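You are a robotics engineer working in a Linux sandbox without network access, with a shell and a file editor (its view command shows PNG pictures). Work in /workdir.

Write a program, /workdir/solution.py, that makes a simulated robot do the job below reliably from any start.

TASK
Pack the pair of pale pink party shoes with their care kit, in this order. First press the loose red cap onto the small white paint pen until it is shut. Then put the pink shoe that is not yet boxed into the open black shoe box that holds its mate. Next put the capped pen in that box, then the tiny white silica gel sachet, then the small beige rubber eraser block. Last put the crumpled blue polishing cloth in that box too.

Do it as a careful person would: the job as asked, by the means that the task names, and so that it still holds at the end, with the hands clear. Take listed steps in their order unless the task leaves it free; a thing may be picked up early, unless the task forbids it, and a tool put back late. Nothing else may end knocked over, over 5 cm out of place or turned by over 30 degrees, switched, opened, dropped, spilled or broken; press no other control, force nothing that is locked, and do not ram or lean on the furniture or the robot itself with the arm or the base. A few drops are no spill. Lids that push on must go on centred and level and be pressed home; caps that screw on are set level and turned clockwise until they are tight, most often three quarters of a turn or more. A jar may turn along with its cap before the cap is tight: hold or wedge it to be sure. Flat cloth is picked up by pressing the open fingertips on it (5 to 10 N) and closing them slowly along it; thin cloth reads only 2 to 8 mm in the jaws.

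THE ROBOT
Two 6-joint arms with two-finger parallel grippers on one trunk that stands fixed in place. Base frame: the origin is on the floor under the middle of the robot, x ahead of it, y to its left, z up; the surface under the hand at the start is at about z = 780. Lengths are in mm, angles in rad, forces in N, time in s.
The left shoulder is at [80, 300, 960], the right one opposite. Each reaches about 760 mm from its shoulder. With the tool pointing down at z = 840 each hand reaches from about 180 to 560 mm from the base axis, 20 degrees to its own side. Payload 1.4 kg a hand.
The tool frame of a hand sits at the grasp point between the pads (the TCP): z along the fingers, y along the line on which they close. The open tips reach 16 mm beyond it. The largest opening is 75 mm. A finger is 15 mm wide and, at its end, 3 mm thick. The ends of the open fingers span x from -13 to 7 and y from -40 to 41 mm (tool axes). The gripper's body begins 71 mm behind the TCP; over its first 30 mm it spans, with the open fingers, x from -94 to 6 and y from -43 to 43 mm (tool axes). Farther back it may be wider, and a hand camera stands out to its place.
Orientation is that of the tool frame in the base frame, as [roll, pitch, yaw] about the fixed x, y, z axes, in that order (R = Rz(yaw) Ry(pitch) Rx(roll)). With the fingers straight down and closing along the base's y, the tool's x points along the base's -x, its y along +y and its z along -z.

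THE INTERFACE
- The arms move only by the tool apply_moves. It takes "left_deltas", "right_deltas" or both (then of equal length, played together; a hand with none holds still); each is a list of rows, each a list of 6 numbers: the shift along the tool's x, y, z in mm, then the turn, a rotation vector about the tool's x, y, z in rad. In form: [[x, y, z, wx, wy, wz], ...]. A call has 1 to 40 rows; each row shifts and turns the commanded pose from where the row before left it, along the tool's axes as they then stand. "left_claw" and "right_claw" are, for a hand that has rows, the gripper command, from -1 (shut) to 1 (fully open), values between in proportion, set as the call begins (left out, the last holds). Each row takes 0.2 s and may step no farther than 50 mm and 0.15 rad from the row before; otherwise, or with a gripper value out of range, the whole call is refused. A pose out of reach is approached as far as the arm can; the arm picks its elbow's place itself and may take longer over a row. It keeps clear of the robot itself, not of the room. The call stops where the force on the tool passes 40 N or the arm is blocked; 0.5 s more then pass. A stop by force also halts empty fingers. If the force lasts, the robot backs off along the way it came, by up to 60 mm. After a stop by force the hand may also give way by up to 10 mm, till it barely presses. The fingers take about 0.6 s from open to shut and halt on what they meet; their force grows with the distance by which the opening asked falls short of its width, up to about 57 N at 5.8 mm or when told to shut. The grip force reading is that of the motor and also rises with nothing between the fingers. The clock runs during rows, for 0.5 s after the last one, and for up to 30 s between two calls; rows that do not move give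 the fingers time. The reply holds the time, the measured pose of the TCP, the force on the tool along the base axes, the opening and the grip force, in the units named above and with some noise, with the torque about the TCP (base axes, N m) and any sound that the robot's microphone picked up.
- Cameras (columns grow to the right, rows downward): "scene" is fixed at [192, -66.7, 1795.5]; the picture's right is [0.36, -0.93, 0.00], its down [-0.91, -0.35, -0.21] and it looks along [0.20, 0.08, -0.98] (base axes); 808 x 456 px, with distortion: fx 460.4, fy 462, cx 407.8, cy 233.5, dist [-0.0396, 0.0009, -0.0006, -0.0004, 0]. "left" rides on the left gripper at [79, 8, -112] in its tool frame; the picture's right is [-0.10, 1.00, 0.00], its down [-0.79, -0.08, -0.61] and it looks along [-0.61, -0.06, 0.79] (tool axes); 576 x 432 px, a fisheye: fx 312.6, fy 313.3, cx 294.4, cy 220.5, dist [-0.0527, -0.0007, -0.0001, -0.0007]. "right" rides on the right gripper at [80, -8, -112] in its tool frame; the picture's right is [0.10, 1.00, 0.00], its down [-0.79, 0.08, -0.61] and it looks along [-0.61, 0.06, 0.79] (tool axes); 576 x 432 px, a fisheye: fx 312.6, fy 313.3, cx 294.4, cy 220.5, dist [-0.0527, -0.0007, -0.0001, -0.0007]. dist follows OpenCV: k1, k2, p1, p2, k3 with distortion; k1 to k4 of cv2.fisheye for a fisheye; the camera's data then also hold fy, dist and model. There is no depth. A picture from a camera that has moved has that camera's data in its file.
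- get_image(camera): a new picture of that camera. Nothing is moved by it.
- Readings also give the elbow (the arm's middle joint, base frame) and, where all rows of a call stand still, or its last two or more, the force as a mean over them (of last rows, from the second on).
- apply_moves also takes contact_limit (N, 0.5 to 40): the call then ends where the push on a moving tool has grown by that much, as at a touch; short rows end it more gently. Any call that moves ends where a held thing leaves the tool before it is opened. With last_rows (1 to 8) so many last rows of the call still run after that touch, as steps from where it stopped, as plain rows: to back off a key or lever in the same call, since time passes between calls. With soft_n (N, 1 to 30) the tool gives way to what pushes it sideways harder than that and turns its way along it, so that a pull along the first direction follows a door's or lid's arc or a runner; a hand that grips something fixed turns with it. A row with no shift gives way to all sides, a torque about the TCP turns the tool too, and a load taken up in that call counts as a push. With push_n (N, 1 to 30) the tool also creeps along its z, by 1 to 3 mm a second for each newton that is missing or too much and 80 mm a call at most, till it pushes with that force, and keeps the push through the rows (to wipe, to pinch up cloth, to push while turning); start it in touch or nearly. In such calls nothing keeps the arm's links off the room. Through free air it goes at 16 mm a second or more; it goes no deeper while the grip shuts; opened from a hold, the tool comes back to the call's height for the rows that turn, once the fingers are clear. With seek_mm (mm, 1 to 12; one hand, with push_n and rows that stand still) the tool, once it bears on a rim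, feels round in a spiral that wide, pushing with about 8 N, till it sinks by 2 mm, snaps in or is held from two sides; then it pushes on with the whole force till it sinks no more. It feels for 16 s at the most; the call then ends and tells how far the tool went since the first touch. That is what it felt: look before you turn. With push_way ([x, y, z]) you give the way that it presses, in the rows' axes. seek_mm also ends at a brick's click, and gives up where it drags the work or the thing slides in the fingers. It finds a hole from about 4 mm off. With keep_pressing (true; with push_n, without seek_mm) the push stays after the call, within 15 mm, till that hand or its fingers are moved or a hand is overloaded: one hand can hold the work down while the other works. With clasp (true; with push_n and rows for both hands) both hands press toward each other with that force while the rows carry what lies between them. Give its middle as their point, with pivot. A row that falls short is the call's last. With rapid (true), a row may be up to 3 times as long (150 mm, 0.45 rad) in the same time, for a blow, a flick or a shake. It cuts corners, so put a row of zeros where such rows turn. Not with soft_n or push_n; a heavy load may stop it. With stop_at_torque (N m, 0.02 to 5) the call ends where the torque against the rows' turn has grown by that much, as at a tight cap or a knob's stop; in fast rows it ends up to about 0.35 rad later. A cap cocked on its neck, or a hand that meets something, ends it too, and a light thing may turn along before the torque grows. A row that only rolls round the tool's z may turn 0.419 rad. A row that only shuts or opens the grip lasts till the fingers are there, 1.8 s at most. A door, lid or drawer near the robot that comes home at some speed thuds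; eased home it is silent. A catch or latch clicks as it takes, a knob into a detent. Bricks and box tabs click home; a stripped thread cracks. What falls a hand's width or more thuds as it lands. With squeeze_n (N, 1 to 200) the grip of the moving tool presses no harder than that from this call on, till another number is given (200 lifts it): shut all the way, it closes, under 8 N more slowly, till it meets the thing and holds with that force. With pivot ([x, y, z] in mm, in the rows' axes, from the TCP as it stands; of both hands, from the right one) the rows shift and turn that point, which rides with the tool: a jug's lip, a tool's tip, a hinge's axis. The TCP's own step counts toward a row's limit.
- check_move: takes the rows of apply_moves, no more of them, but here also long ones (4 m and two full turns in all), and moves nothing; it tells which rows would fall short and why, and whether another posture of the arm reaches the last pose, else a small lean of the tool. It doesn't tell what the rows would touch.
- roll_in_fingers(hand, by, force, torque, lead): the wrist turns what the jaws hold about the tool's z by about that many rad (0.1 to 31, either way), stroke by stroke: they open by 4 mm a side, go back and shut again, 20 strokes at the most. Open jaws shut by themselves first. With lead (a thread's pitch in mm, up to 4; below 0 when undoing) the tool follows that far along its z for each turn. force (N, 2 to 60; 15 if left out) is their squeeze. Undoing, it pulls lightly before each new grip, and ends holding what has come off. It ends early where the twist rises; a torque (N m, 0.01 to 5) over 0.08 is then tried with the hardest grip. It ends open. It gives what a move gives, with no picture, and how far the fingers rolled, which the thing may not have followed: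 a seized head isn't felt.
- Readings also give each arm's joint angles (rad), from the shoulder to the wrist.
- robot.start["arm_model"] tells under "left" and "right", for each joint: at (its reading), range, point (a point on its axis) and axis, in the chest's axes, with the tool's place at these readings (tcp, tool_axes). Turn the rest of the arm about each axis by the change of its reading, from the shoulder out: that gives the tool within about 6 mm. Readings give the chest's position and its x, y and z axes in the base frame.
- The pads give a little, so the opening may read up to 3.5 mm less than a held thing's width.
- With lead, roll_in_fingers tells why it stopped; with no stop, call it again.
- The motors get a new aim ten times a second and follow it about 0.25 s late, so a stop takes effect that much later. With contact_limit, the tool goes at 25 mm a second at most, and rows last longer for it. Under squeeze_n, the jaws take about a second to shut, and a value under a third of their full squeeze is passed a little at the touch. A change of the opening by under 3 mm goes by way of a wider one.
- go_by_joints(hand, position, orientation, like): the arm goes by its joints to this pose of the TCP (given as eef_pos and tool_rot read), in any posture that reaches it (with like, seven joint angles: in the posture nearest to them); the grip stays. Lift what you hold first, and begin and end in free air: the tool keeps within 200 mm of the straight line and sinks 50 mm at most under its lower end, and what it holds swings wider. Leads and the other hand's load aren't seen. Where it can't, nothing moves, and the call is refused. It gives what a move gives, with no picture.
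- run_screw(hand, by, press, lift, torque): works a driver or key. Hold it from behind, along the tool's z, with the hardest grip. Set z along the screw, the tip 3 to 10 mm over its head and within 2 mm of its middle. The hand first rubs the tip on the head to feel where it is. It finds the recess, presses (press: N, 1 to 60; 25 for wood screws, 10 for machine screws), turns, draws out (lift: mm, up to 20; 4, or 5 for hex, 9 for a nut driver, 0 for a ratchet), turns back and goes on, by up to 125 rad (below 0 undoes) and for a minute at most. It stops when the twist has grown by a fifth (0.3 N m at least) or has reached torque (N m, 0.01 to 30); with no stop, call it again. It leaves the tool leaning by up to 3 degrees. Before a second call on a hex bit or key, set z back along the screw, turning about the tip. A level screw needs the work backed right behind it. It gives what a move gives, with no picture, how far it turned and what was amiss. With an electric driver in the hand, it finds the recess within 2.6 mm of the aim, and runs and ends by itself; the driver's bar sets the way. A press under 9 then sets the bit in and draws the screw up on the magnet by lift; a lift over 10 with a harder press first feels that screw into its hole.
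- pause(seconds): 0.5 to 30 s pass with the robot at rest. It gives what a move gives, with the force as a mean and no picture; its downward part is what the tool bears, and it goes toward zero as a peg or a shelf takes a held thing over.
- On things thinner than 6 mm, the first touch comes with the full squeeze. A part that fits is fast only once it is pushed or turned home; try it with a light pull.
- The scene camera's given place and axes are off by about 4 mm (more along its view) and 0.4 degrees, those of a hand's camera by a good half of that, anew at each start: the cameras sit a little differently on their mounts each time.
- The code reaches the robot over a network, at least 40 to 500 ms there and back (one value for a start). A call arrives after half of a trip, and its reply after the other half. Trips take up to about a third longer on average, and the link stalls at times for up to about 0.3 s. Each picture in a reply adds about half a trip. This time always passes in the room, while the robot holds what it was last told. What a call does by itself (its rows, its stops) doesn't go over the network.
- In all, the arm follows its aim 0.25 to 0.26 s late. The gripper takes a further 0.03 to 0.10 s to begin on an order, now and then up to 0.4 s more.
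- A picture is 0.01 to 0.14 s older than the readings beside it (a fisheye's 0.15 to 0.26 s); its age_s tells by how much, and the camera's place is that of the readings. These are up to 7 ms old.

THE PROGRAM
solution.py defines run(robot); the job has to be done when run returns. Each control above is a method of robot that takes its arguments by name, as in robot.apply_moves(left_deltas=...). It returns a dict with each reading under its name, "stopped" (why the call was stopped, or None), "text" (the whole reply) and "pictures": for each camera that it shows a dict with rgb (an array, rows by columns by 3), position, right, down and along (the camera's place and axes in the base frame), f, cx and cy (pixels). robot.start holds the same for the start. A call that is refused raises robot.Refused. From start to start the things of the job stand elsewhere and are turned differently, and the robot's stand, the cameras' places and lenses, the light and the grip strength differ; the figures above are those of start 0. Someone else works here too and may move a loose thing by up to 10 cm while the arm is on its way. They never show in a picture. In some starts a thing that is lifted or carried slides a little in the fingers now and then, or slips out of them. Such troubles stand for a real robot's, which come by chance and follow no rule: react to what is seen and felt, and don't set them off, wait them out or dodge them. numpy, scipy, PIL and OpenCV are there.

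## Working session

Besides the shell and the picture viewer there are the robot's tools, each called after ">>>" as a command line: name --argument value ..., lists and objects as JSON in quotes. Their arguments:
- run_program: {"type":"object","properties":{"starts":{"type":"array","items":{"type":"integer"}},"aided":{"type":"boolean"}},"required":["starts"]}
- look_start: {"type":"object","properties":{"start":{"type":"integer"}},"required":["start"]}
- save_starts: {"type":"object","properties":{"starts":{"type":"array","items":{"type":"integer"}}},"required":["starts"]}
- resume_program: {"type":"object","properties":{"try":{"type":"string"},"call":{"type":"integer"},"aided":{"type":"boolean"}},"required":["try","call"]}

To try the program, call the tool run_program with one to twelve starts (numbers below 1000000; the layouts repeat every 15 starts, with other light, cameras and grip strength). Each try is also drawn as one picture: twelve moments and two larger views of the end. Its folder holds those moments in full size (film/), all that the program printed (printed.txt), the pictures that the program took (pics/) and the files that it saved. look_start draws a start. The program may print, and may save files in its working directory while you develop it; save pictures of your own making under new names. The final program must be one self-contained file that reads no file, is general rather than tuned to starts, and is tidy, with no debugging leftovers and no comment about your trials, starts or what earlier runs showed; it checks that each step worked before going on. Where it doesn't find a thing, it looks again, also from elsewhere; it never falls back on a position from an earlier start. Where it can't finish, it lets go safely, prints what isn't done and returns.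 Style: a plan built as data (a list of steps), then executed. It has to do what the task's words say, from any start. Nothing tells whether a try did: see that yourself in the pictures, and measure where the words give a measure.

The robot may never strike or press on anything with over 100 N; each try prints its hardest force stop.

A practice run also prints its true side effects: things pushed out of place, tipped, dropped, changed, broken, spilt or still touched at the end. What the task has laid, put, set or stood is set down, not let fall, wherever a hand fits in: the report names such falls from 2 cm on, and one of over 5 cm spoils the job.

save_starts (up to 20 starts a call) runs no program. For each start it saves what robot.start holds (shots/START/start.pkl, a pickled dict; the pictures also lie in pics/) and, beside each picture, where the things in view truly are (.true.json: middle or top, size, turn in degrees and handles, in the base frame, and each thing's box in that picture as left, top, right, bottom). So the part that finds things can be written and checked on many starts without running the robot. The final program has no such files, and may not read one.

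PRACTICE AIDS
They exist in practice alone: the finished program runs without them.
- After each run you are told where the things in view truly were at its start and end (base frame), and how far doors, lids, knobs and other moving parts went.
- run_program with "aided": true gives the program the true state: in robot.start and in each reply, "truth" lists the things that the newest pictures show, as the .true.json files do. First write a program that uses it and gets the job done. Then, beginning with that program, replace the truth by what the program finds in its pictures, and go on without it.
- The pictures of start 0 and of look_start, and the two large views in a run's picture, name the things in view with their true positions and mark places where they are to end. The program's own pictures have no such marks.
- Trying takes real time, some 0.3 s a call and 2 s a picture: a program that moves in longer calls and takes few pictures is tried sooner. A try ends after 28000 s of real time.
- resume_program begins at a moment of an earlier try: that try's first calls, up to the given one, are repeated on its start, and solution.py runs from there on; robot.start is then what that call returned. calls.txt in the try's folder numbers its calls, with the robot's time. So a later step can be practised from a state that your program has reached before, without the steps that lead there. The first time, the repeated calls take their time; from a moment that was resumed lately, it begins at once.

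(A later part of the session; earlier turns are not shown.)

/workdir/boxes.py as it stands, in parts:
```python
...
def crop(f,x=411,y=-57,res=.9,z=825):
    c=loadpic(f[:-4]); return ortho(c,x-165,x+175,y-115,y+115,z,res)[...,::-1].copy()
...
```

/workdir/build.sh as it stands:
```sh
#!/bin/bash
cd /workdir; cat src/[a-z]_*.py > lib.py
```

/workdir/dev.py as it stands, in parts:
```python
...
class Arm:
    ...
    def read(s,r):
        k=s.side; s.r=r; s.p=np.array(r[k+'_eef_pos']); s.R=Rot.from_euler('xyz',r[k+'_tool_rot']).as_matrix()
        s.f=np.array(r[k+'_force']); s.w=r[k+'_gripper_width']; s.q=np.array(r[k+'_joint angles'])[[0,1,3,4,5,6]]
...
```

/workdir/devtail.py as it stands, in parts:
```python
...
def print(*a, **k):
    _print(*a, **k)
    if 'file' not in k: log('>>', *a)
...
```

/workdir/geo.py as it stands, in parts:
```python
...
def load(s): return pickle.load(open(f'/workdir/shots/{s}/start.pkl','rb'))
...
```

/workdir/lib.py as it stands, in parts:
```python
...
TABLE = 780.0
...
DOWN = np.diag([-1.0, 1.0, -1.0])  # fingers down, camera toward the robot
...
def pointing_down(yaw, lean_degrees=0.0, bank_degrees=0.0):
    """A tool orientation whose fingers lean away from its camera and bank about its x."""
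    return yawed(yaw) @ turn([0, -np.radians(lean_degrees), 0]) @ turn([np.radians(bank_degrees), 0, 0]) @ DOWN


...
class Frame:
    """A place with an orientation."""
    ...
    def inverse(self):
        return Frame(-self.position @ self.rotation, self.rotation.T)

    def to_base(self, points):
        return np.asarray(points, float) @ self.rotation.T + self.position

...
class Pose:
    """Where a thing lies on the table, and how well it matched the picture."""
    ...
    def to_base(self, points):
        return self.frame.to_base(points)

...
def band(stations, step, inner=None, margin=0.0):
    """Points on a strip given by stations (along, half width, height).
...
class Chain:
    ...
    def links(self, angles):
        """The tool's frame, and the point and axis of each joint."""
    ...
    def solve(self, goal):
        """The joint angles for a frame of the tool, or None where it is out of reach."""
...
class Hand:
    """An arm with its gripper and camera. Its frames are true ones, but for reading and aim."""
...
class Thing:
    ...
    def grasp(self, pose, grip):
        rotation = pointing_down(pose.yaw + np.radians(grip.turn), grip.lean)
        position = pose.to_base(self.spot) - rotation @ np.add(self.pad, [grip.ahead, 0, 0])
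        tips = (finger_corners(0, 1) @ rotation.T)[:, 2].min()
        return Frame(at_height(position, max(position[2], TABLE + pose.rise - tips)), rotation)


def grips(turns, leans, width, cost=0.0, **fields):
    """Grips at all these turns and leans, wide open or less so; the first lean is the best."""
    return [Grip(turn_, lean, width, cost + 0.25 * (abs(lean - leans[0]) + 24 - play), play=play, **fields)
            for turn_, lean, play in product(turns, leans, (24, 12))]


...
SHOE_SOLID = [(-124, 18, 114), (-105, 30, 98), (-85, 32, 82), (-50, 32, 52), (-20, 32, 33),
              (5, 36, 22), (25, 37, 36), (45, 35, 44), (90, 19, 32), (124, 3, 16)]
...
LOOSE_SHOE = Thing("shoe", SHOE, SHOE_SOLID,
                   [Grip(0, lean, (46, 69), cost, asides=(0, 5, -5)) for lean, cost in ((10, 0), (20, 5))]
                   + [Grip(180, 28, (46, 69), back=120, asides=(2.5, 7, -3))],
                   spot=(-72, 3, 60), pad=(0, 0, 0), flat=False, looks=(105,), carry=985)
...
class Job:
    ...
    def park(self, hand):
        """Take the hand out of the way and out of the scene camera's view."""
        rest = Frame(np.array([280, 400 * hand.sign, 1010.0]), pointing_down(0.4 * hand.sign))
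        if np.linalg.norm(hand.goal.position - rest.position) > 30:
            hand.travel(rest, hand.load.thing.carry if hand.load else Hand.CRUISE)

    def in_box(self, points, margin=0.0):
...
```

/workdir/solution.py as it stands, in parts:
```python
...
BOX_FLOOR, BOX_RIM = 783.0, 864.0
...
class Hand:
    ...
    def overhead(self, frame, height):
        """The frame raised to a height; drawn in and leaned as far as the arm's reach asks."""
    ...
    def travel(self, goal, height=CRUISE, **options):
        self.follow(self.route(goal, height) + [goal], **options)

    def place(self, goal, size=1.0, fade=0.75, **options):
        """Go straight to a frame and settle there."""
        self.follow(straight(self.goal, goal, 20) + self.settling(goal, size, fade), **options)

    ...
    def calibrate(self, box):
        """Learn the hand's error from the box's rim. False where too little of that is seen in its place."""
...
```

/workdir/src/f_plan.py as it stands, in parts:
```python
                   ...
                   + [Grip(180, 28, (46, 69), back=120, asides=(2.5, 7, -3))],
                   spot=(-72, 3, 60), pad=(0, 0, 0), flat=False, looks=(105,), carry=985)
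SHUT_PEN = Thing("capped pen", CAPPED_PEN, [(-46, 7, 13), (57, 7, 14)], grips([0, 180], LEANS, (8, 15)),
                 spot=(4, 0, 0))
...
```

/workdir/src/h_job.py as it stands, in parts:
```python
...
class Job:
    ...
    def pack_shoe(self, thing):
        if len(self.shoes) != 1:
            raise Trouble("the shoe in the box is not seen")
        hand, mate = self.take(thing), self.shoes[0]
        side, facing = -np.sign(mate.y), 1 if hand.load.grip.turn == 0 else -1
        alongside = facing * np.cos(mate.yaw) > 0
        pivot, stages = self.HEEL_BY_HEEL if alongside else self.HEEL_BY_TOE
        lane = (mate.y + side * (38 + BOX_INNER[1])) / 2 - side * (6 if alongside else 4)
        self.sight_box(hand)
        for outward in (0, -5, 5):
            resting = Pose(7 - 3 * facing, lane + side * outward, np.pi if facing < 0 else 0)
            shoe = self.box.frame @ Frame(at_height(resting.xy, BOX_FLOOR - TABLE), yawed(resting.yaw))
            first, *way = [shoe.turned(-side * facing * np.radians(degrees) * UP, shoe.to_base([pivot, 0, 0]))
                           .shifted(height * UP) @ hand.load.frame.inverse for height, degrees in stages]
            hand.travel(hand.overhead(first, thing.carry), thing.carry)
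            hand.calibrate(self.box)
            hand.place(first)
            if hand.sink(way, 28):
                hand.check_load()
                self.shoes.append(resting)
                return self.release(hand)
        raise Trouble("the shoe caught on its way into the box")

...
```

```bash
cd /workdir; cp -r src src_v6; python3 - <<'EOF'
import re
p='src/f_plan.py'; s=open(p).read()
s=s.replace("looks=(105,), carry=985)","looks=(105,),\n                   carry=1070)  # so high that it clears the box even if its toe swings down")
open(p,'w').write(s)
p='src/h_job.py'; s=open(p).read()
s=s.replace("hand.travel(hand.overhead(first, thing.carry), thing.carry)\n            hand.calibrate(self.box)\n            hand.place(first)","hand.travel(hand.overhead(first, BOX_RIM + 120), thing.carry)\n            hand.calibrate(self.box)\n            hand.place(first)")
open(p,'w').write(s)
EOF
./mk.sh "RESUME=('046_start1536',13); STEPS=[1]"; tail -2 solution.py; cat lg.sh
```

```text
def hollowness(*a): r = _hol(*a); log('hollowness %.2f' % r); return r
RESUME=('046_start1536',13); STEPS=[1]
#!/bin/bash
# lg.sh run from to [grep -v pattern]
awk -v a=$2 -v b=$3 '$1+0>=a && $1+0<=b' runs/$1/log.txt | grep -v "${4:-set_fingers}" | sed -e 's/  */ /g' -e 's/\[ /[/g' -e 's/ \]/]/g' -e 's/Grip(turn=/G(/' -e 's/, cost=.*//' | cut -c1-${5:-170}
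```

>>> resume_program --try "046_start1536" --call 13 --aided true

```text
start 1536: the program ran to its end; ended at 68 s after 18 calls; force stops 0; side effects: none; picture: runs/047_start1536/film.png
truly, at the start (base frame, mm): paint pen middle [345.0, 138.0, 786.0], turned -88.0 degrees; right party shoe middle [399.0, -249.0, 836.0], turned 88.0 degrees; open shoe box top [411.0, -57.0, 783.0], turned -92.0 degrees; silica gel sachet middle [328.0, 201.0, 781.0], turned 96.0 degrees; crepe eraser middle [378.0, 83.0, 788.0], turned 160.0 degrees; polishing cloth middle [700.0, -207.0, 788.0], its own corners [[702.0, -128.0, 803.0], [617.0, -239.0, 781.0], [664.0, -252.0, 791.0], [763.0, -201.0, 799.0]], 94% lying open; pink right shoe ankle chain middle [444.0, -281.0, 831.0], turned to 0.0 degrees (shut -70.0, open 70.0); short end of the ankle strap middle [499.0, -263.0, 871.0]; shoe brush middle [372.0, -379.0, 796.0], turned 19.0 degrees; hollow toe form middle [346.0, -247.0, 801.0], turned 88.0 degrees; ankle strap middle [501.0, -233.0, 827.0]; worn insole middle [398.0, -413.0, 790.0], its own corners [[316.0, -395.0, 793.0], [298.0, -439.0, 790.0], [489.0, -403.0, 791.0], [494.0, -385.0, 786.0]], 100% lying open; foam half insole middle [523.0, -295.0, 784.0], its own corners [[474.0, -261.0, 783.0], [454.0, -299.0, 784.0], [575.0, -330.0, 784.0], [589.0, -292.0, 784.0]], 100% lying open; suede brush middle [464.0, -436.0, 790.0], turned 16.0 degrees; pink left shoe ankle chain middle [355.0, -119.0, 831.0], turned to 0.0 degrees (shut -70.0, open 70.0); ankle strap middle [336.0, -109.0, 847.0]
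truly, at the end (base frame, mm): paint pen middle [345.0, 138.0, 786.0], turned -88.0 degrees; right party shoe middle [417.0, -29.0, 848.0], turned 86.0 degrees; open shoe box top [410.0, -58.0, 783.0], turned -92.0 degrees; silica gel sachet middle [328.0, 201.0, 781.0], turned 96.0 degrees; crepe eraser middle [378.0, 83.0, 788.0], turned 160.0 degrees; polishing cloth middle [700.0, -207.0, 788.0], its own corners [[702.0, -128.0, 803.0], [617.0, -239.0, 781.0], [664.0, -252.0, 791.0], [763.0, -201.0, 799.0]], 94% lying open; lid of the front GOLD EU 36 box middle [339.0, 502.0, 938.0], turned -89.0 degrees; shoe box middle [339.0, 502.0, 910.0], turned -89.0 degrees; shoe box lid middle [335.0, 498.0, 850.0], turned -92.0 degrees; shoe box middle [335.0, 498.0, 822.0], turned -92.0 degrees; worn insole middle [398.0, -413.0, 790.0], its own corners [[316.0, -395.0, 793.0], [298.0, -439.0, 790.0], [489.0, -403.0, 791.0], [494.0, -385.0, 786.0]], 100% lying open; shoe box lid middle [382.0, -564.0, 850.0], turned -95.0 degrees; shoe brush middle [372.0, -379.0, 796.0], turned 19.0 degrees; shoe box middle [382.0, -564.0, 822.0], turned -95.0 degrees; suede brush middle [464.0, -436.0, 790.0], turned 16.0 degrees; ankle strap middle [328.0, -130.0, 846.0]
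truly, parts that move: pink right shoe ankle chain turns from -70 (shut) to 70 (open) degrees: 0 at the start, -70 to 0 on the way, -11.3 at the end; pink left shoe ankle chain turns from -70 (shut) to 70 (open) degrees: 0 at the start, 0 to 45.4 on the way, 41.9 at the end
Done: put the shoe into the box
```

```bash
cd /workdir; ./lg.sh 047_start1536 8 60 "strap" 170 | head -60
```

```text
 14 32.6 T shoe [242 -236 1021 89 23] 
 14 32.6 travel r [314.1 -232.3 1066.3] lag [2.8 -0.9 -3.7] [-0.6 0.4 0.] w 58.5
 15 32.6 calibrate r True [312.7 -233. 1065.9] [4.2 -0.4 -0.4] [1.7 -0.7 -2.]
 16 36.9 T shoe [425 -69 919 57 39] 
 16 36.9 travel r [475.8 -87.7 982.1] lag [-3.6 0.5 -1.9] [0.1 0.7 0.3] w 58.5
 17 36.9 calibrate r True [473.9 -90.6 980.7] [2.3 -3.3 -1.8] [2.2 -0.9 -1.8]
 18 40.0 T shoe [427 -54 896 56 30] 
 18 40.0 place r [482.5 -83.8 948.9] lag [3.1 4.4 0.9] [0.9 -0.9 -0.4] w 58.5
 19 42.2 T shoe [429 -51 884 55 24] 
 19 42.2 T mate [396 -59 845 -97 37] 
 19 42.2 move r [488. -84.5 930.] lag [8.6 3.7 13.] [1.7 -2.4 -0.7] w 58.5
 19 42.2 sink False
 20 45.6 T shoe [412 -60 937 57 23] 
 20 45.6 travel r [475.8 -93.6 981.4] lag [-3.4 -0.4 -2.6] [-0.3 0.6 0.] w 58.5
 21 45.6 calibrate r True [476. -94.3 981.5] [2.5 -4. -1.7] [2. -1.2 -1.7]
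 22 48.8 T shoe [412 -62 892 57 23] 
 22 48.8 T mate [398 -104 838 -90 0] 
 22 48.8 place r [475.8 -94.2 936.8] lag [-3.4 -0.9 -11.2] [-0.9 1.5 -0.] w 58.5
 23 50.9 T shoe [415 -56 874 57 20] 
 23 50.9 T mate [394 -104 838 -89 1] 
 23 50.9 move r [480.7 -90.9 915.3] lag [1.5 2.4 -1.7] [0.1 0.2 -0.] w 58.5
 24 53.3 T shoe [417 -46 866 70 15] 
 24 53.3 move r [492.4 -65.5 900.] lag [-1. -0.9 7.] [0.3 -0.4 -0.6] w 58.1
 25 55.2 T shoe [417 -37 856 80 8] 
 25 55.2 move r [499.3 -44. 881.3] lag [0.2 -1.7 6.3] [0.3 -0.3 -0.7] w 58.1
 26 57.0 T shoe [417 -34 854 86 6] 
 26 57.0 move r [503. -33. 869.7] lag [2.4 -4.3 10.7] [-0.2 -0.8 -0.5] w 58.1
 27 58.5 T shoe [418 -31 851 86 9] 
 27 58.5 move r [506.7 -30.4 855.9] lag [6.1 -1.7 12.9] [-0. -1.6 -0.1] w 58.1
 27 58.5 sink True
 27 58.5 release shoe [437.2 -25. 793.8]
 28 60.3 T shoe [416 -28 848 87 12] 
 28 60.3 set_fingers r [504.8 -29. 853.3] lag [4.2 -0.3 10.3] [0.5 -1.2 -0.1] w 68.0
 29 62.7 move r [499.3 -30.6 887.5] lag [-1.3 -1.9 -10.8] [-0.7 0.8 -0.1] w 68.0
 30 67.3 travel r [282.6 -401.1 1009.5] lag [2.6 -1.1 -0.5] [-0.5 -0. -0.1] w 68.0
 31 67.3 survey (417 -56 -2d s0.93) ['(0 24 -178d s0.00)', '(-14 -51 6d s0.00)'] {'pen': '(354 139 -178d s0.84)', 'eraser': '(387 84 162d s0.85)', 'sachet': '(337 202 5d 
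 31 67.3 >> Done: put the shoe into the box
```

```bash
cd /workdir; ls runs/047_start1536/film runs/047_start1536/pics; python3 - <<'EOF'
from PIL import Image
import glob
f=sorted(glob.glob('runs/047_start1536/pics/*scene.png'))[-1]
im=Image.open(f).crop((300,150,520,370)).resize((660,660),Image.LANCZOS); im.save('/tmp/v.png')
EOF
```

```text
runs/047_start1536/film:
00_0s.png
01_6s.png
02_12s.png
03_24s.png
04_29s.png
05_37s.png
06_42s.png
07_49s.png
08_55s.png
09_67s.png
10_68s.png
11_68s.png

runs/047_start1536/pics:
021_right.json
021_right.png
024_right.json
024_right.png
029_right.json
029_right.png
043_scene.json
043_scene.png
```

View /tmp/v.png

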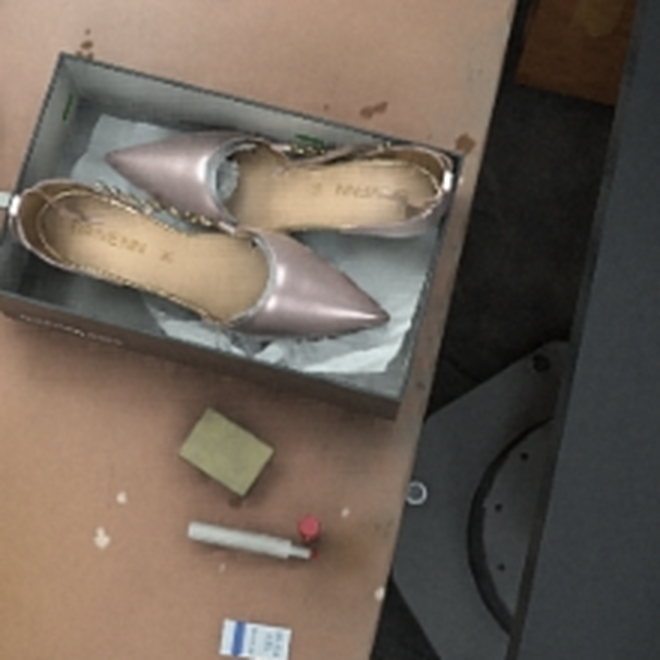

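```bash
cd /workdir; cat src/c_edges.py src/g_cap.py; cat mock.py | head -60
```

```text
def rim_samples():
    """Points along the outer edge of the box's rim, and the outward direction at each."""
    half, points, outward = BOX_INNER + BOX_WALL, [], []
    for axis, sign in product((0, 1), (1, -1)):
        normal, along = sign * np.eye(3)[axis], np.eye(3)[1 - axis]
        for step in np.arange(8 - half[1 - axis], half[1 - axis] - 7, 8):
            points.append(normal * half[axis] + along * step + (BOX_RIM - TABLE) * UP)
            outward.append(normal)
    return np.array(points), np.array(outward)


def find_rim(view, box, reach):
    """Rim points whose edge is seen within reach of them, with its pixels and its normals there."""
    points, outward = rim_samples()
    points, outward = box.to_base(points), outward @ yawed(box.yaw).T
    steps = np.arange(-reach - 6, reach + 6.1, 0.5)
    lines = points[:, None] + steps[:, None] * outward[:, None]
    falling = np.r_[np.ones(12), 0, -np.ones(12)][None] / 12
    edge = (cv2.filter2D(view.sample(view.grey, lines), -1, falling)
            - 3 * cv2.blur(1 - view.sample(view.clear, lines), (25, 1)) - 0.003 * abs(steps))[:, 12:-12]
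    seen = edge.max(1) > 0.45
    found = lines[seen, edge[seen].argmax(1) + 12]
    pixels = view.pixels(found)
    normals = (view.pixels(found + np.cross(outward[seen], UP)) - pixels)[:, ::-1] * [1, -1]
    return points[seen], pixels, normals / np.linalg.norm(normals, axis=1, keepdims=True)


class Strip:
    """A picture redrawn along a line in space: rows run along the line, columns across it."""

    STEP = 0.25

    def __init__(self, view, image, origin, way, span, half_width):
        self.origin, self.way = origin, way
        self.side = unit(np.cross(way, origin - view.position))
        self.along = np.arange(span[0], span[1] + 0.01, self.STEP)
        self.across = np.arange(-half_width, half_width + 0.01, self.STEP)
        self.values = view.sample(image, origin + self.along[:, None, None] * way + self.across[:, None] * self.side)

    def point(self, along, across):
        return self.origin + along * self.way + across * self.side

    def mean(self, length, width):
        """The mean over a window around each sample."""
        return cv2.blur(self.values, (int(width / self.STEP) | 1, int(length / self.STEP) | 1))

    def steps(self):
        """How fast the values rise across the line."""
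        return cv2.Sobel(self.values, cv2.CV_32F, 1, 0) / 2

    def fit_axis(self, strength, edges, slack, slant):
        """The axis whose edges (from, to, offset, weight) are the strongest, as a point and a direction."""
        offsets, slopes = np.arange(-slack, slack + 0.01, 0.1), np.arange(-slant, slant, 0.005)
        total = np.zeros((len(slopes), len(offsets)))
        for first, last, offset, weight in edges:
            for row in np.nonzero((self.along >= first) & (self.along <= last))[0][::2]:
                total += weight * np.interp(offsets + offset + slopes[:, None] * self.along[row],
                                            self.across, strength[row])
        slope, offset = np.unravel_index(total.argmax(), total.shape)
        return self.point(0, offsets[offset]), unit(self.way + slopes[slope] * self.side)


def find_nib(view, tip, way, reach):
    """The tip of the held pen's red nib and the way that the pen points, or None where the nib is not seen."""
    strip = Strip(view, view.red, tip - 3.5 * way, way, (-reach - 4, reach + 4), reach + 4)
    neck = Strip(view, view.grey, tip - 3.5 * way, way, (-reach - 16, reach - 8), reach + 4)
    merit = (1.4 * strip.mean(6, 2) - 1.9 * strip.mean(7.5, 8)) * ramp(neck.mean(8, 3), 0.1, 0.5)
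    row, col = np.unravel_index(merit.argmax(), merit.shape)
    if merit[row, col] < 0.15:
        return None
    rows, cols = slice(max(row - 18, 0), row + 19), slice(max(col - 10, 0), col + 11)
    weights = strip.values[rows, cols] * (strip.values[rows, cols] > 0.25 * strip.values[rows, cols].max())
    middle = strip.point(np.average(strip.along[rows], weights=weights.sum(1)),
                         np.average(strip.across[cols], weights=weights.sum(0)))
    strip = Strip(view, np.log(view.rgb + 10), middle, way, (-51, 0), 20)
    edges = [(first, last, sign * radius, 1) for first, last, radius in ((-50, -20, 6.2), (-14, -5, 3.5))
             for sign in (1, -1)]
    middle, way = strip.fit_axis(np.minimum(np.linalg.norm(strip.steps(), axis=2), 0.5), edges, 1, 0.2)
    return middle + 3.5 * way, way


def find_mouth(view, mouth, way, reach):
    """The middle of the held cap's mouth and the way into it, or None where too little of the cap is seen."""
    strip = Strip(view, view.reddish, mouth, way, (-reach - 5, reach + 13), reach + 6)
    filled = strip.mean(5, 11)
    rise = (filled[20:-32] - filled[:-52]) * ramp(filled[52:], 0.05, 0.25)
    row, col = np.unravel_index(rise.argmax(), rise.shape)
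    if rise[row, col] < 0.35:
        return None
    strip = Strip(view, view.reddish, strip.point(strip.along[row + 10], strip.across[col]), way, (0, 23), 16)
    return strip.fit_axis(strip.steps(), [(2, 22, -6.9, 1), (2, 22, 6.9, -1)], 4, 0.22)


def hollowness(view, end, way):
    """How much darker the middle of the held cap's end is than its rim; next to nothing for the closed end."""
    shade, red = (Strip(view, image, end, way, (-12, 12), 9) for image in (np.log(view.rgb[..., 0] + 6), view.red))
    apart = int(5.3 / Strip.STEP)

    def rim(strip):
        return np.minimum(strip.mean(1.5, 1)[:, :-2 * apart], strip.mean(1.5, 1)[:, 2 * apart:])

    return ((rim(shade) - shade.mean(2.5, 4)[:, apart:-apart]) * (rim(red) > 0.9)).max()


# ---------------------------------------------------------------- capping

class Capping:
    """Joins the pen in the left hand and the cap in the right one, in the air between the arms."""

    MEETINGS = {CAP: np.array([330.0, 155.0, 912.0]), FALLEN_CAP: np.array([440.0, 130.0, 970.0])}
    MOUTHS = {CAP: ((0, 0, 0), (0, 0, 1)), FALLEN_CAP: ((16, 0, 6.9), (-1, 0, 0))}  # middle, and the way in
    WAY = np.array([0.0, -0.8, 0.6])  # the pen points this way
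    PEN_SPIN, CAP_SPIN = np.radians([-8, -97])  # about that, so that the cameras look across each other
    PUSH, RUB, ROUNDS = 3.0, 4.0, 7  # N along the pen and across it, and rounds of rubbing, to find the neck

    def __init__(self, left, right):
        self.left, self.right = left, right
        self.nib, self.pen_way = left.load.frame.to_base([46, 0, 6.2]), left.load.frame.rotation[:, 0]
        self.meeting, (mouth, way) = self.MEETINGS[right.load.thing], self.MOUTHS[right.load.thing]
        self.mouth, self.cap_way = right.load.frame.to_base(mouth), right.load.frame.rotation @ way
        self.shift, self.bend = np.zeros(3), np.zeros(3)  # where the cameras see the cap, against the readings
        self.chance, self.stroke = np.random.default_rng(0), 0.0

    def holding(self, point, way, spin, gap):
        """The tool frame that brings a held point, and the way through it, onto the meeting line."""
        closing = turn(self.WAY * spin) @ unit(np.cross(self.WAY, UP))
        rotation = Rotation.align_vectors([self.WAY, closing], [way, [0, 1, 0]])[0].as_matrix()
        return Frame(self.meeting + gap * self.WAY - rotation @ point, rotation)

    def lines(self):
        """The nib's tip, the pen's way, the cap's mouth and the way into it, by the readings."""
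        left, right = self.left.frame, self.right.frame
        return (left.to_base(self.nib), left.rotation @ self.pen_way,
                right.to_base(self.mouth), right.rotation @ self.cap_way)

    def gauge(self, reach):
        """Measure with both hand cameras how the cap lies against the pen. False where one is not seen."""
        views = self.left.look(), self.right.look()
        nib, way, mouth, into = self.lines()
        pens = [find_nib(views[0], nib, way, 14), find_nib(views[1], nib - self.shift, way, reach)]
        caps = [find_mouth(views[0], mouth + self.shift, into, reach), find_mouth(views[1], mouth, into, 12)]
        if None in pens + caps:
            return False
        rays = caps[0][0] - views[0].position, pens[1][0] - views[1].position  # each to what the other hand holds
        sides = [unit(np.cross(way, ray)) for ray in rays]
        lengthwise = unit(np.cross(rays[0], sides[0]))
        apart, bent = np.moveaxis(np.array(caps) - pens, 1, 0)
        offset = np.linalg.solve(sides + [lengthwise], np.r_[(apart * sides).sum(1), apart[0] @ lengthwise])
        bend = np.linalg.solve(sides + [way], np.r_[(bent * sides).sum(1), 0])
        self.nib = self.left.frame.inverse.to_base(pens[0][0])
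        self.pen_way = pens[0][1] @ self.left.frame.rotation
        self.shift = offset - (mouth - pens[0][0])
        if offset @ way < 18:  # from farther off, too little of the cap is in the picture
            self.bend = bend - (into - pens[0][1])
        return True

    def misfit(self):
        """The gap from the nib to the mouth, the cap's sideways offset, and its turn out of line."""
        nib, way, mouth, into = self.lines()
        offset = mouth + self.shift - nib
        return offset @ way, offset - (offset @ way) * way, np.cross(way, into + self.bend)

    def meet(self):
        """Bring the cap ever nearer to the pen, till the left camera sees it too."""
        pen = self.holding(self.nib, self.pen_way, self.PEN_SPIN, 0)
        self.left.travel(pen)
        self.left.place(pen)
        self.right.travel(self.holding(self.mouth, self.cap_way, self.CAP_SPIN, 90))
        for gap in (32, 19, 6, -7):
            self.right.move(self.holding(self.mouth, self.cap_way, self.CAP_SPIN, gap), step=10)
            if self.gauge(34):
                return
        raise Trouble("the cameras do not see both the nib and the cap")

    def mended(self, gap, share=1.0):
        """The right hand's goal, changed by a share of what the cap lacks to stand in line that far from the nib."""
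        _, way, mouth, _ = self.lines()
        now, aside, swing = self.misfit()
        return self.right.goal.turned(-share * swing, mouth).shifted(share * ((gap - now) * way - aside))

    def line_up(self, goal):
        """Creep up till the cap arrives in line, each time by the same way so that the joints trail alike."""
        for share in (0.9, 0.7, 0.6, 0.5, 0.5, 0.5):
            back = goal.shifted(13 * self.lines()[1])
            self.right.follow(straight(self.right.goal, back, 10) + self.right.settling(back)
                              + straight(back, goal, 3.5) + [goal])
            if not (self.gauge(9) or self.gauge(30)):
                raise Trouble("the cameras lost sight of the nib or the cap")
            gap, aside, swing = self.misfit()
            if gap < 8 and np.linalg.norm(aside) < 1.3 and np.linalg.norm(swing) < 0.06:
                break
            goal = self.mended(4.5, share)

    def bear(self, postures, forces):
        """Let the arms, from these postures, bear against each other; the forces are those on the cap."""
        mouth = self.lines()[2]
        return drive({hand: [hand.chain.pushing(angles, hand.sign * force, mouth) for force in forces]
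                      for hand, angles in postures.items()})

    def rubbing(self, push, strokes):
        """Forces that keep up a push while they rub to and fro across it, each stroke in a new direction."""
        ends = [push]
        for _ in range(strokes):
            self.stroke += np.pi + self.chance.uniform(-0.9, 0.9)
            ends.append(push + self.RUB * turn(unit(push) * self.stroke) @ unit(np.cross(push, UP)))
        return [force for pair in zip(ends, ends[1:] + [push]) for force in np.linspace(*pair, 4)[1:]]

    def slide_on(self):
        """Put the cap over the nib and rub it to and fro till the pen's neck slips in. False where it does not."""
        way = self.lines()[1]
        self.right.move(self.right.goal.shifted(-(self.misfit()[0] + 9) * way), step=2.5)
        postures = {hand: hand.chain.solve(hand.aim) for hand in (self.left, self.right)}
        push = self.PUSH * way
        self.bear(postures, [push / 2, push])
        for _ in range(self.ROUNDS):
            gap, aside, _ = self.misfit()
            if np.linalg.norm(aside) > 6.5:
                break
            if gap < -16:
                return True
            self.bear(postures, self.rubbing(push, 4))
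        self.bear(postures, [push / 2, 0 * push])
        return False

    def press(self):
        """Press the two together with both arms, then ease off. True where the cap snapped home."""
        way, postures = self.lines()[1], {hand: hand.angles for hand in (self.left, self.right)}
        force, snapped = 3, False
        for harder, strokes in ((16, 0), (26, 0), (29, 4), (34, 4)):
            forces = np.outer(np.r_[np.arange(force, harder, 1.5), [harder] * 3], way)
            heard = self.bear(postures, [*forces, *self.rubbing(harder * way, strokes)])["text"]
            force, snapped = harder, "snap" in heard or "click" in heard
            if snapped:
                break
        self.bear(postures, np.outer(np.r_[np.arange(force, 0, -3), 0, 0], way))
        return snapped

    def part(self):
        """Draw the right hand back along the pen."""
        self.right.move(self.right.frame.shifted(60 * self.lines()[1]), step=10)

    def join(self):
        """True where the pen is shut; the cap is then left on it."""
        try:
            self.meet()
            goal = self.mended(6)
            for _ in range(4):
                self.line_up(goal)
                goal = self.right.goal
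                if self.slide_on() and self.press():
                    self.right.load = None
                    self.right.set_fingers(45)
                    return True
            return False
        finally:
            self.part()
import lib, sys, time
from lib import *; from geo import load
np.set_printoptions(precision=1,suppress=True,linewidth=200)
class Mock:
    class Refused(Exception): pass
    def __init__(s,n):
        s.start=load(n); s.ch={k:Chain(s.start,k) for k in('left','right')}; s.t=0; s.calls=0; s.pics=0
        s.fr={k:Frame(np.array(s.start[k+'_eef_pos']),Rotation.from_euler('xyz',s.start[k+'_tool_rot']).as_matrix()) for k in s.ch}; s.w={'left':75,'right':75}; s.next=0
    def reply(s):
        r=dict(stopped=None,text='heard: snap',pictures=s.start['pictures']); s.calls+=1
        for k,f in s.fr.items():
            q=s.ch[k].solve(f); q=np.zeros(6) if q is None else q
            r[k+'_eef_pos']=f.position; r[k+'_tool_rot']=Rotation.from_matrix(f.rotation).as_euler('xyz'); r[k+'_joint angles']=np.insert(q,2,0); r[k+'_gripper_width']=s.w[k]
        return r
    def apply_moves(s,**a):
        for k in s.ch:
            rows=a.get(k+'_deltas',[]); assert len(rows)<=40
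            for r in rows:
                r=np.array(r); assert np.linalg.norm(r[:3])<=50 and np.linalg.norm(r[3:])<=.15,r
                s.fr[k]=s.fr[k]@Frame(r[:3],turn(r[3:]))
                if s.ch[k].solve(s.fr[k]) is None: print('   unreachable',k,s.fr[k].position)
            if k+'_claw' in a: s.w[k]=s.next if a[k+'_claw']==-1 else (a[k+'_claw']+1)*37.5
        s.t+=.7+.2*max(len(a.get(k+'_deltas',[])) for k in s.ch); return s.reply()
    def pause(s,seconds): s.t+=seconds; return s.reply()
    def get_image(s,camera): s.pics+=1; s.t+=.4; return s.reply()
    def go_by_joints(s,**a): return s.reply()
def ang(R):
    e=Rotation.from_matrix(R@DOWN.T).as_euler('ZYX',degrees=True); return e*[1,-1,1]
RedCylinder.confirm=Shape.confirm=lambda s,v,p:p; BluePatch.confirm=staticmethod(lambda v,p:p)
def cal(s,b): s.calibrated=True; s.robot.pics+=1; return True
Hand.calibrate=cal
def jn(s):
    s.left.travel(s.holding(s.nib,s.pen_way,s.PEN_SPIN,0)); s.right.travel(s.holding(s.mouth,s.cap_way,s.CAP_SPIN,90)); s.right.move(s.holding(s.mouth,s.cap_way,s.CAP_SPIN,-20))
    for h in(s.left,s.right):
        if not h.reaches(h.goal): print('   CAPPING unreachable',h.side,h.angles)
    s.right.load=None; s.part(); return True
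Capping.join=jn
Hand.touch_down=lambda s,g:s.move(g)
cg=Terrain.choose_grip
def cg2(s,h,t,p,tr):
    h,g=cg(s,h,t,p,tr); h.robot.next=np.mean(g.width); f=t.grasp(p,g); print('  grip',t.name,h.side,f.position,ang(f.rotation),'w',g.width,'cost %.0f'%s.grip_cost(t,p,g)); return h,g
Terrain.choose_grip=cg2
cs=Terrain.choose_spot
def cs2(s,h,b):
    t=time.time(); f=cs(s,h,b); print('       spot',b.from_base(f.position),ang(f.rotation),'%.1fs'%(time.time()-t)); return f
Terrain.choose_spot=cs2
sv=Job.survey
def sv2(s):
    sv(s)
    if SHUT_PEN in s.loose: s.places[SHUT_PEN]=Job.search(s,s.scene,OPEN_PEN)
    for t in s.let_go: s.places[t]=None
Job.survey=sv2
rl=Job.release
def rl2(s,h):
    if h.load.thing is LOOSE_SHOE:
        f=h.frame@h.load.frame; s.mockshoe=Pose(*f.position[:2],np.arctan2(*f.rotation[1::-1,0])); print('       shoe',s.box.from_base(f.position),np.degrees(s.mockshoe.yaw).round())
    rl(s,h)
Job.release=rl2
lib.print=lambda *a:None if a[0]=='Done:' else print(*a)
for n in map(int,sys.argv[1:]):
```

```bash
cd /workdir; ./build.sh; for n in 0 1 2 3 4 5 6 7 8 9 10 11 12 13 14; do (python3 mock.py $n > /tmp/mock$n.txt 2>&1 &) ; done; sleep 100; grep -c unreachable /tmp/mock*.txt | tr '\n' ' '; grep -h "shoe\|unreach" /tmp/mock[0-9].txt /tmp/mock1[0-4].txt | cut -c1-110 | head -70; nproc
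```

```text
/tmp/mock0.txt:0 /tmp/mock1.txt:0 /tmp/mock10.txt:0 /tmp/mock11.txt:0 /tmp/mock12.txt:0 /tmp/mock13.txt:0 /tmp/mock14.txt:0 /tmp/mock2.txt:0 /tmp/mock3.txt:0 /tmp/mock4.txt:0 /tmp/mock5.txt:0 /tmp/mock6.txt:0 /tmp/mock7.txt:0 /tmp/mock8.txt:0 /tmp/mock9.txt:0 2
```

```bash
cd /workdir; sleep 60; pgrep -fc mock.py; cat /tmp/mock0.txt | head -30; tail -5 mock.py
```

```text
15
    rl(s,h)
Job.release=rl2
lib.print=lambda *a:None if a[0]=='Done:' else print(*a)
for n in map(int,sys.argv[1:]):
    print('start',n); m=Mock(n); t=time.time(); run(m); print('  time %.0f calls %d pics %d cpu %.0f'%(m.t,m.calls,m.pics,time.time()-t))
```

```bash
cd /workdir; pkill -f mock.py; export OMP_NUM_THREADS=1 OPENBLAS_NUM_THREADS=1; (timeout 400 python3 -u mock.py 0 1 2 3 4 5 6 7 > /tmp/mA.txt 2>&1 &); timeout 400 python3 -u mock.py 8 9 10 11 12 13 14 > /tmp/mB.txt 2>&1; sleep 15; cat /tmp/mA.txt /tmp/mB.txt | grep "start\|grip shoe\|unreach\|time\|rror" | cut -c1-110 | head -70
```

```text
start 0
  grip shoe right [ 404.5 -175.4  840. ] [ 5. 28.  0.] w (46, 69) cost 0
  time 321 calls 134 pics 31 cpu 22
start 1
  grip shoe right [ 293.5 -207.1  840. ] [-10.5  10.    0. ] w (46, 69) cost 2
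  time 302 calls 134 pics 31 cpu 23
start 2
  grip shoe right [ 359.  -200.5  840. ] [-10.2  10.    0. ] w (46, 69) cost 0
  time 309 calls 134 pics 31 cpu 21
start 3
  grip shoe right [ 412.6 -233.1  840. ] [-0.6 28.  -0. ] w (46, 69) cost 3
  time 312 calls 134 pics 31 cpu 23
start 4
  grip shoe right [ 299.2 -206.9  840. ] [-5.1 20.   0. ] w (46, 69) cost 7
  time 301 calls 134 pics 31 cpu 23
start 5
  grip shoe right [ 420.8 -201.2  840. ] [ 2.4 28.   0. ] w (46, 69) cost 6
  time 332 calls 135 pics 31 cpu 22
start 6
  grip shoe right [ 464.8 -258.5  840. ] [-3.4 28.   0. ] w (46, 69) cost 32
  time 316 calls 134 pics 31 cpu 25
start 7
  grip shoe right [ 441.3 -246.1  840. ] [-9. 28.  0.] w (46, 69) cost 5
start 8
  grip shoe right [ 469.7 -215.1  840. ] [ 9.2 28.   0. ] w (46, 69) cost 19
  time 311 calls 134 pics 31 cpu 23
start 9
  grip shoe right [ 417.4 -156.7  840. ] [-3. 28. -0.] w (46, 69) cost 3
  time 317 calls 134 pics 31 cpu 21
start 10
  grip shoe right [ 337.8 -222.9  840. ] [ 9.2 10.   0. ] w (46, 69) cost 0
  time 313 calls 134 pics 31 cpu 23
start 11
  grip shoe right [ 433.2 -228.1  840. ] [-0.6 28.   0. ] w (46, 69) cost 6
  time 324 calls 134 pics 31 cpu 25
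start 12
  grip shoe right [ 297.4 -201.3  840. ] [-11.1  10.   -0. ] w (46, 69) cost 9
  time 301 calls 134 pics 31 cpu 23
start 13
  grip shoe right [ 275.5 -227.1  840. ] [ 1. 10.  0.] w (46, 69) cost 0
  time 303 calls 134 pics 31 cpu 24
start 14
  grip shoe right [ 292.7 -211.8  840. ] [-9.7 10.   0. ] w (46, 69) cost 0
  time 310 calls 134 pics 31 cpu 25
```

```bash
cd /workdir; cat > /tmp/toe.py <<'EOF'
import pickle, numpy as np, sys
exec(open('/workdir/lib.py').read())
np.set_printoptions(precision=0,suppress=True,linewidth=200)
class R: pass
r=R(); r.start=pickle.load(open('/workdir/shots/0/start.pkl','rb'))
h=Hand(r,'right',dict(r.start))
g=LOOSE_SHOE.grips[2]; p=Pose(350,-200,np.pi); held=LOOSE_SHOE.grasp(p,g).inverse@p.frame
def seg(P,a,b):
    t=np.clip((P-a)@(b-a)/((b-a)@(b-a)),0,1); return np.linalg.norm(P-a-t[:,None]*(b-a),axis=1).min()
def rep(n,f):
    q=h.chain.solve(f); _,pts,_=h.chain.links(q); P=(f@held).to_base(band(SHOE_SOLID,4)); toe=(f@held).to_base([124,0,10])
    print(n,f.position,'toe',toe,'sh',pts[1],'elbow',pts[2],'upper %.0f'%seg(P,pts[1],pts[2]),'fore %.0f'%seg(P,pts[2],pts[3]))
rep('park',Frame(np.array([280,-400,1010.]),pointing_down(-0.4)))
for z in (985,1070):
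  for a,s in ((-55,165),(-100,110),(0,165)):
    rep('look%d %d'%(z,a),h.overhead(Frame(np.array([411+a,-57-s,780.]),DOWN),z))
for x in (404,470):
  f=LOOSE_SHOE.grasp(Pose(x-72,-175,np.pi),g)
  for z in (985,1070): rep('lift',h.overhead(f,z))
EOF
python3 /tmp/toe.py; ls runs/046_start1551/film
```

```text
park [ 280. -400. 1010.] toe [ 100. -321. 1058.] sh [  78. -308.  960.] elbow [  92. -314. 1224.] upper 24 fore 161
look985 -55 [ 356. -222.  985.] toe [ 159. -219. 1033.] sh [  80. -296.  960.] elbow [ 154. -278. 1213.] upper 90 fore 181
look985 -100 [ 311. -167.  985.] toe [ 114. -164. 1033.] sh [  78. -292.  960.] elbow [ 125. -271. 1219.] upper 119 fore 197
look985 0 [ 411. -222.  985.] toe [ 214. -219. 1033.] sh [  80. -296.  960.] elbow [ 210. -270. 1188.] upper 103 fore 158
look1070 -55 [ 310. -234. 1070.] toe [ 107. -233. 1077.] sh [  80. -296.  960.] elbow [  73. -297. 1224.] upper 70 fore 159
look1070 -100 [ 269. -189. 1070.] toe [  67. -189. 1080.] sh [  79. -292.  960.] elbow [  50. -304. 1222.] upper 99 fore 170
look1070 0 [ 356. -234. 1070.] toe [ 154. -232. 1066.] sh [  80. -296.  960.] elbow [ 105. -291. 1223.] upper 89 fore 169
lift [ 404. -178.  985.] toe [ 208. -175.  935.] sh [  79. -293.  960.] elbow [ 100. -284. 1223.] upper 176 fore 217
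lift [ 404. -178. 1070.] toe [ 208. -175. 1020.] sh [  79. -293.  960.] elbow [ 113. -279. 1221.] upper 165 fore 217
lift [ 470. -178.  985.] toe [ 274. -175.  935.] sh [  79. -294.  960.] elbow [ 160. -267. 1210.] upper 223 fore 218
lift [ 470. -178. 1070.] toe [ 274. -175. 1020.] sh [  79. -294.  960.] elbow [ 180. -261. 1202.] upper 185 fore 205
00_0s.png
01_6s.png
02_6s.png
03_11s.png
04_16s.png
05_21s.png
06_29s.png
07_35s.png
08_41s.png
09_48s.png
10_52s.png
11_52s.png
```

```bash
cd /workdir; python3 - <<'EOF'
p='src/h_job.py'; s=open(p).read()
s=s.replace("""pointing_down(0.4 * hand.sign))
        if np.linalg""","""pointing_down(0.4 * hand.sign))
        if hand.load and hand.load.thing is LOOSE_SHOE:  # farther out, or its toe would meet the arm
            rest = hand.overhead(Frame(np.array([430, 280 * hand.sign, TABLE]), DOWN), LOOSE_SHOE.carry)
        if np.linalg""")
open(p,'w').write(s)
EOF
./build.sh; cp lib.py solution.py; python3 -m py_compile solution.py; python3 -m pyflakes solution.py 2>&1 | head; awk 'length>120' solution.py | wc -l; grep -n "open(\|print(" solution.py
```

```text
python3.13: No module named pyflakes
0
1570:            print(f"{step.words}: {trouble}")
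1580:            print("Not done:", "; ".join(step.words for step in PLAN[number:]))
1582:        print("Done:", step.words)
```

>>> run_program --starts '[3000,3001,3002,3003,3004,3005,3006,3007,3008,3009,3010,3011]'

```text
start 3000: the program ran to its end; ended at 443 s after 193 calls; force stops 0; side effects: none; picture: runs/048_start3000/film.png
truly, at the start (base frame, mm): paint pen middle [345.0, 188.0, 786.0], turned -88.0 degrees; right party shoe middle [340.0, -188.0, 834.0], turned 95.0 degrees; open shoe box top [411.0, -7.0, 783.0], turned -92.0 degrees; silica gel sachet middle [542.0, 241.0, 781.0], turned 73.0 degrees; crepe eraser middle [508.0, 179.0, 788.0], turned -18.0 degrees; polishing cloth middle [700.0, -157.0, 788.0], its own corners [[702.0, -78.0, 803.0], [617.0, -189.0, 781.0], [664.0, -202.0, 791.0], [763.0, -151.0, 799.0]], 94% lying open; shoe brush middle [372.0, -328.0, 796.0], turned 20.0 degrees; pink right shoe ankle chain middle [387.0, -215.0, 827.0], turned to 0.0 degrees (shut -70.0, open 70.0); worn insole middle [398.0, -363.0, 790.0], its own corners [[316.0, -345.0, 793.0], [298.0, -389.0, 790.0], [489.0, -353.0, 791.0], [494.0, -335.0, 786.0]], 100% lying open; short end of the ankle strap middle [441.0, -189.0, 865.0]; suede brush middle [464.0, -386.0, 790.0], turned 16.0 degrees; ankle strap middle [404.0, -161.0, 841.0]; foam half insole middle [503.0, -246.0, 784.0], its own corners [[454.0, -213.0, 784.0], [434.0, -250.0, 784.0], [555.0, -281.0, 784.0], [569.0, -243.0, 784.0]], 100% lying open; pen cap middle [310.0, 171.0, 796.0], turned -90.0 degrees; hollow toe form middle [286.0, -193.0, 801.0], turned 95.0 degrees; shoe box lid middle [382.0, -514.0, 850.0], turned -95.0 degrees
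truly, at the end (base frame, mm): paint pen middle [402.0, -26.0, 810.0], turned 6.0 degrees; right party shoe middle [405.0, 13.0, 840.0], turned 93.0 degrees; open shoe box top [410.0, -9.0, 783.0], turned -92.0 degrees; silica gel sachet middle [307.0, 41.0, 796.0], turned 119.0 degrees; crepe eraser middle [403.0, -54.0, 822.0], turned -64.0 degrees; polishing cloth middle [398.0, 6.0, 832.0], its own corners [[367.0, -44.0, 836.0], [419.0, -20.0, 840.0], [382.0, 5.0, 849.0], [441.0, 13.0, 824.0]], 53% lying open; lid of the front GOLD EU 36 box middle [339.0, 552.0, 938.0], turned -89.0 degrees; shoe box middle [339.0, 552.0, 910.0], turned -89.0 degrees; shoe box lid middle [382.0, -514.0, 850.0], turned -95.0 degrees; shoe box lid middle [335.0, 548.0, 850.0], turned -92.0 degrees; worn insole middle [398.0, -363.0, 790.0], its own corners [[316.0, -345.0, 793.0], [298.0, -389.0, 790.0], [489.0, -353.0, 791.0], [494.0, -335.0, 786.0]], 100% lying open; shoe box middle [382.0, -514.0, 822.0], turned -95.0 degrees; shoe box middle [335.0, 548.0, 822.0], turned -92.0 degrees; shoe brush middle [372.0, -328.0, 796.0], turned 20.0 degrees; suede brush middle [464.0, -386.0, 790.0], turned 16.0 degrees; foam half insole middle [503.0, -246.0, 784.0], its own corners [[454.0, -213.0, 784.0], [434.0, -250.0, 784.0], [555.0, -281.0, 784.0], [569.0, -243.0, 784.0]], 100% lying open
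truly, parts that move: pink right shoe ankle chain turns from -70 (shut) to 70 (open) degrees: 0 at the start, -70 to 7.3 on the way, 7.1 at the end; pink left shoe ankle chain turns from -70 (shut) to 70 (open) degrees: 0 at the start, -4.2 to 0.2 on the way, -3.3 at the end
Done: press the cap onto the pen
Done: put the shoe into the box
Done: put the pen into the box
Done: put the sachet into the box
Done: put the eraser into the box
Done: put the cloth into the box

start 3001: the program ran to its end; ended at 458 s after 192 calls; force stops 0; side effects: none; picture: runs/048_start3001/film.png
truly, at the start (base frame, mm): paint pen middle [345.0, 138.0, 786.0], turned -88.0 degrees; right party shoe middle [365.0, -221.0, 834.0], turned -103.0 degrees; open shoe box top [411.0, -57.0, 783.0], turned -92.0 degrees; silica gel sachet middle [495.0, 233.0, 781.0], turned -103.0 degrees; crepe eraser middle [462.0, 158.0, 788.0], turned -18.0 degrees; polishing cloth middle [700.0, -207.0, 788.0], its own corners [[702.0, -128.0, 803.0], [617.0, -239.0, 781.0], [664.0, -252.0, 791.0], [763.0, -201.0, 799.0]], 94% lying open; shoe brush middle [372.0, -378.0, 796.0], turned 20.0 degrees; hollow toe form middle [417.0, -233.0, 801.0], turned -103.0 degrees; ankle strap middle [295.0, -227.0, 841.0]; pink right shoe ankle chain middle [328.0, -181.0, 827.0], turned to 0.0 degrees (shut -70.0, open 70.0); foam half insole middle [503.0, -296.0, 784.0], its own corners [[454.0, -263.0, 784.0], [434.0, -300.0, 784.0], [555.0, -331.0, 784.0], [569.0, -293.0, 784.0]], 100% lying open; worn insole middle [398.0, -413.0, 790.0], its own corners [[316.0, -395.0, 793.0], [298.0, -439.0, 790.0], [489.0, -403.0, 791.0], [494.0, -385.0, 786.0]], 100% lying open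; short end of the ankle strap middle [270.0, -186.0, 866.0]; suede brush middle [464.0, -436.0, 790.0], turned 16.0 degrees; pink left shoe ankle chain middle [355.0, -119.0, 831.0], turned to 0.0 degrees (shut -70.0, open 70.0); ankle strap middle [336.0, -109.0, 847.0]
truly, at the end (base frame, mm): paint pen middle [412.0, -53.0, 809.0], turned -42.0 degrees; right party shoe middle [421.0, -15.0, 839.0], turned -95.0 degrees; open shoe box top [410.0, -55.0, 783.0], turned -92.0 degrees; silica gel sachet middle [408.0, -43.0, 816.0], turned 178.0 degrees; crepe eraser middle [430.0, -7.0, 827.0], turned -49.0 degrees; polishing cloth middle [453.0, -60.0, 824.0], its own corners [[480.0, -33.0, 828.0], [410.0, -101.0, 805.0], [429.0, -68.0, 837.0], [504.0, -61.0, 822.0]], 43% lying open; lid of the front GOLD EU 36 box middle [339.0, 502.0, 938.0], turned -89.0 degrees; shoe box middle [339.0, 502.0, 910.0], turned -89.0 degrees; shoe box lid middle [335.0, 498.0, 850.0], turned -92.0 degrees; worn insole middle [398.0, -413.0, 790.0], its own corners [[316.0, -395.0, 793.0], [298.0, -439.0, 790.0], [489.0, -403.0, 791.0], [494.0, -385.0, 786.0]], 100% lying open; shoe box lid middle [382.0, -564.0, 850.0], turned -95.0 degrees; shoe box middle [335.0, 498.0, 822.0], turned -92.0 degrees; shoe brush middle [372.0, -378.0, 796.0], turned 20.0 degrees; shoe box middle [382.0, -564.0, 822.0], turned -95.0 degrees; suede brush middle [464.0, -436.0, 790.0], turned 16.0 degrees; foam half insole middle [503.0, -296.0, 784.0], its own corners [[454.0, -263.0, 784.0], [434.0, -300.0, 784.0], [555.0, -331.0, 784.0], [569.0, -293.0, 784.0]], 100% lying open
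truly, parts that move: pink right shoe ankle chain turns from -70 (shut) to 70 (open) degrees: 0 at the start, -68.8 to 0 on the way, -0.2 at the end; pink left shoe ankle chain turns from -70 (shut) to 70 (open) degrees: 0 at the start, 0 to 1 on the way, 1 at the end; lighter button slides from 0 (shut) to 4 (open) mm: -0 at the start, -0 to -0 on the way, -0 at the end
Done: press the cap onto the pen
Done: put the shoe into the box
Done: put the pen into the box
Done: put the sachet into the box
Done: put the eraser into the box
Done: put the cloth into the box

start 3002: the program ran to its end; ended at 427 s after 188 calls; force stops 1, the hardest at 40 N; side effects: none; picture: runs/048_start3002/film.png
truly, at the start (base frame, mm): paint pen middle [395.0, 138.0, 786.0], turned -88.0 degrees; right party shoe middle [415.0, -221.0, 834.0], turned -103.0 degrees; open shoe box top [461.0, -57.0, 783.0], turned -92.0 degrees; silica gel sachet middle [571.0, 245.0, 781.0], turned 101.0 degrees; crepe eraser middle [559.0, 140.0, 788.0], turned 178.0 degrees; polishing cloth middle [750.0, -207.0, 788.0], its own corners [[752.0, -128.0, 803.0], [667.0, -239.0, 781.0], [714.0, -252.0, 791.0], [813.0, -201.0, 799.0]], 94% lying open; ankle strap middle [345.0, -227.0, 841.0]; shoe brush middle [422.0, -378.0, 796.0], turned 20.0 degrees; hollow toe form middle [467.0, -233.0, 801.0], turned -103.0 degrees; pink right shoe ankle chain middle [378.0, -181.0, 827.0], turned to 0.0 degrees (shut -70.0, open 70.0); short end of the ankle strap middle [320.0, -186.0, 866.0]; worn insole middle [448.0, -413.0, 790.0], its own corners [[366.0, -395.0, 793.0], [348.0, -439.0, 790.0], [539.0, -403.0, 791.0], [544.0, -385.0, 786.0]], 100% lying open;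 foam half insole middle [553.0, -296.0, 784.0], its own corners [[504.0, -263.0, 784.0], [484.0, -300.0, 784.0], [605.0, -331.0, 784.0], [619.0, -293.0, 784.0]], 100% lying open; pink left shoe ankle chain middle [405.0, -119.0, 831.0], turned to 0.0 degrees (shut -70.0, open 70.0); ankle strap middle [386.0, -109.0, 847.0]; shoe box lid middle [385.0, 498.0, 850.0], turned -92.0 degrees
truly, at the end (base frame, mm): paint pen middle [451.0, -30.0, 813.0], turned 8.0 degrees; right party shoe middle [445.0, -21.0, 841.0], turned -88.0 degrees; open shoe box top [461.0, -57.0, 783.0], turned -92.0 degrees; silica gel sachet middle [577.0, -35.0, 785.0], turned 51.0 degrees; crepe eraser middle [564.0, -56.0, 797.0], turned 168.0 degrees; polishing cloth middle [516.0, -27.0, 829.0], its own corners [[491.0, -77.0, 826.0], [524.0, -65.0, 803.0], [539.0, -30.0, 833.0], [503.0, -5.0, 831.0]], 34% lying open; lid of the front GOLD EU 36 box middle [389.0, 502.0, 938.0], turned -89.0 degrees; shoe box middle [389.0, 502.0, 910.0], turned -89.0 degrees; shoe box lid middle [385.0, 498.0, 850.0], turned -92.0 degrees; shoe box middle [385.0, 498.0, 822.0], turned -92.0 degrees; worn insole middle [448.0, -413.0, 790.0], its own corners [[366.0, -395.0, 793.0], [348.0, -439.0, 790.0], [539.0, -403.0, 791.0], [544.0, -385.0, 786.0]], 100% lying open; shoe box lid middle [432.0, -564.0, 850.0], turned -95.0 degrees; shoe brush middle [422.0, -378.0, 796.0], turned 20.0 degrees; shoe box middle [432.0, -564.0, 822.0], turned -95.0 degrees; ankle strap middle [385.0, -117.0, 846.0]; suede brush middle [514.0, -436.0, 790.0], turned 16.0 degrees
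truly, parts that move: pink right shoe ankle chain turns from -70 (shut) to 70 (open) degrees: 0 at the start, -70 to 0 on the way, -4.8 at the end; pink left shoe ankle chain turns from -70 (shut) to 70 (open) degrees: 0 at the start, -0.8 to 0.9 on the way, -0.4 at the end
Done: press the cap onto the pen
Done: put the shoe into the box
Done: put the pen into the box
Done: put the sachet into the box
Done: put the eraser into the box
put the cloth into the box: a move was stopped: stopped in row 9 (right hand): the force on the tool passed its limit at 40 N (the readings are from after the stop); the commanded pose is now the measured one
Done: put the cloth into the box

start 3003: the program ran to its end; ended at 466 s after 197 calls; force stops 0; side effects: none; picture: runs/048_start3003/film.png
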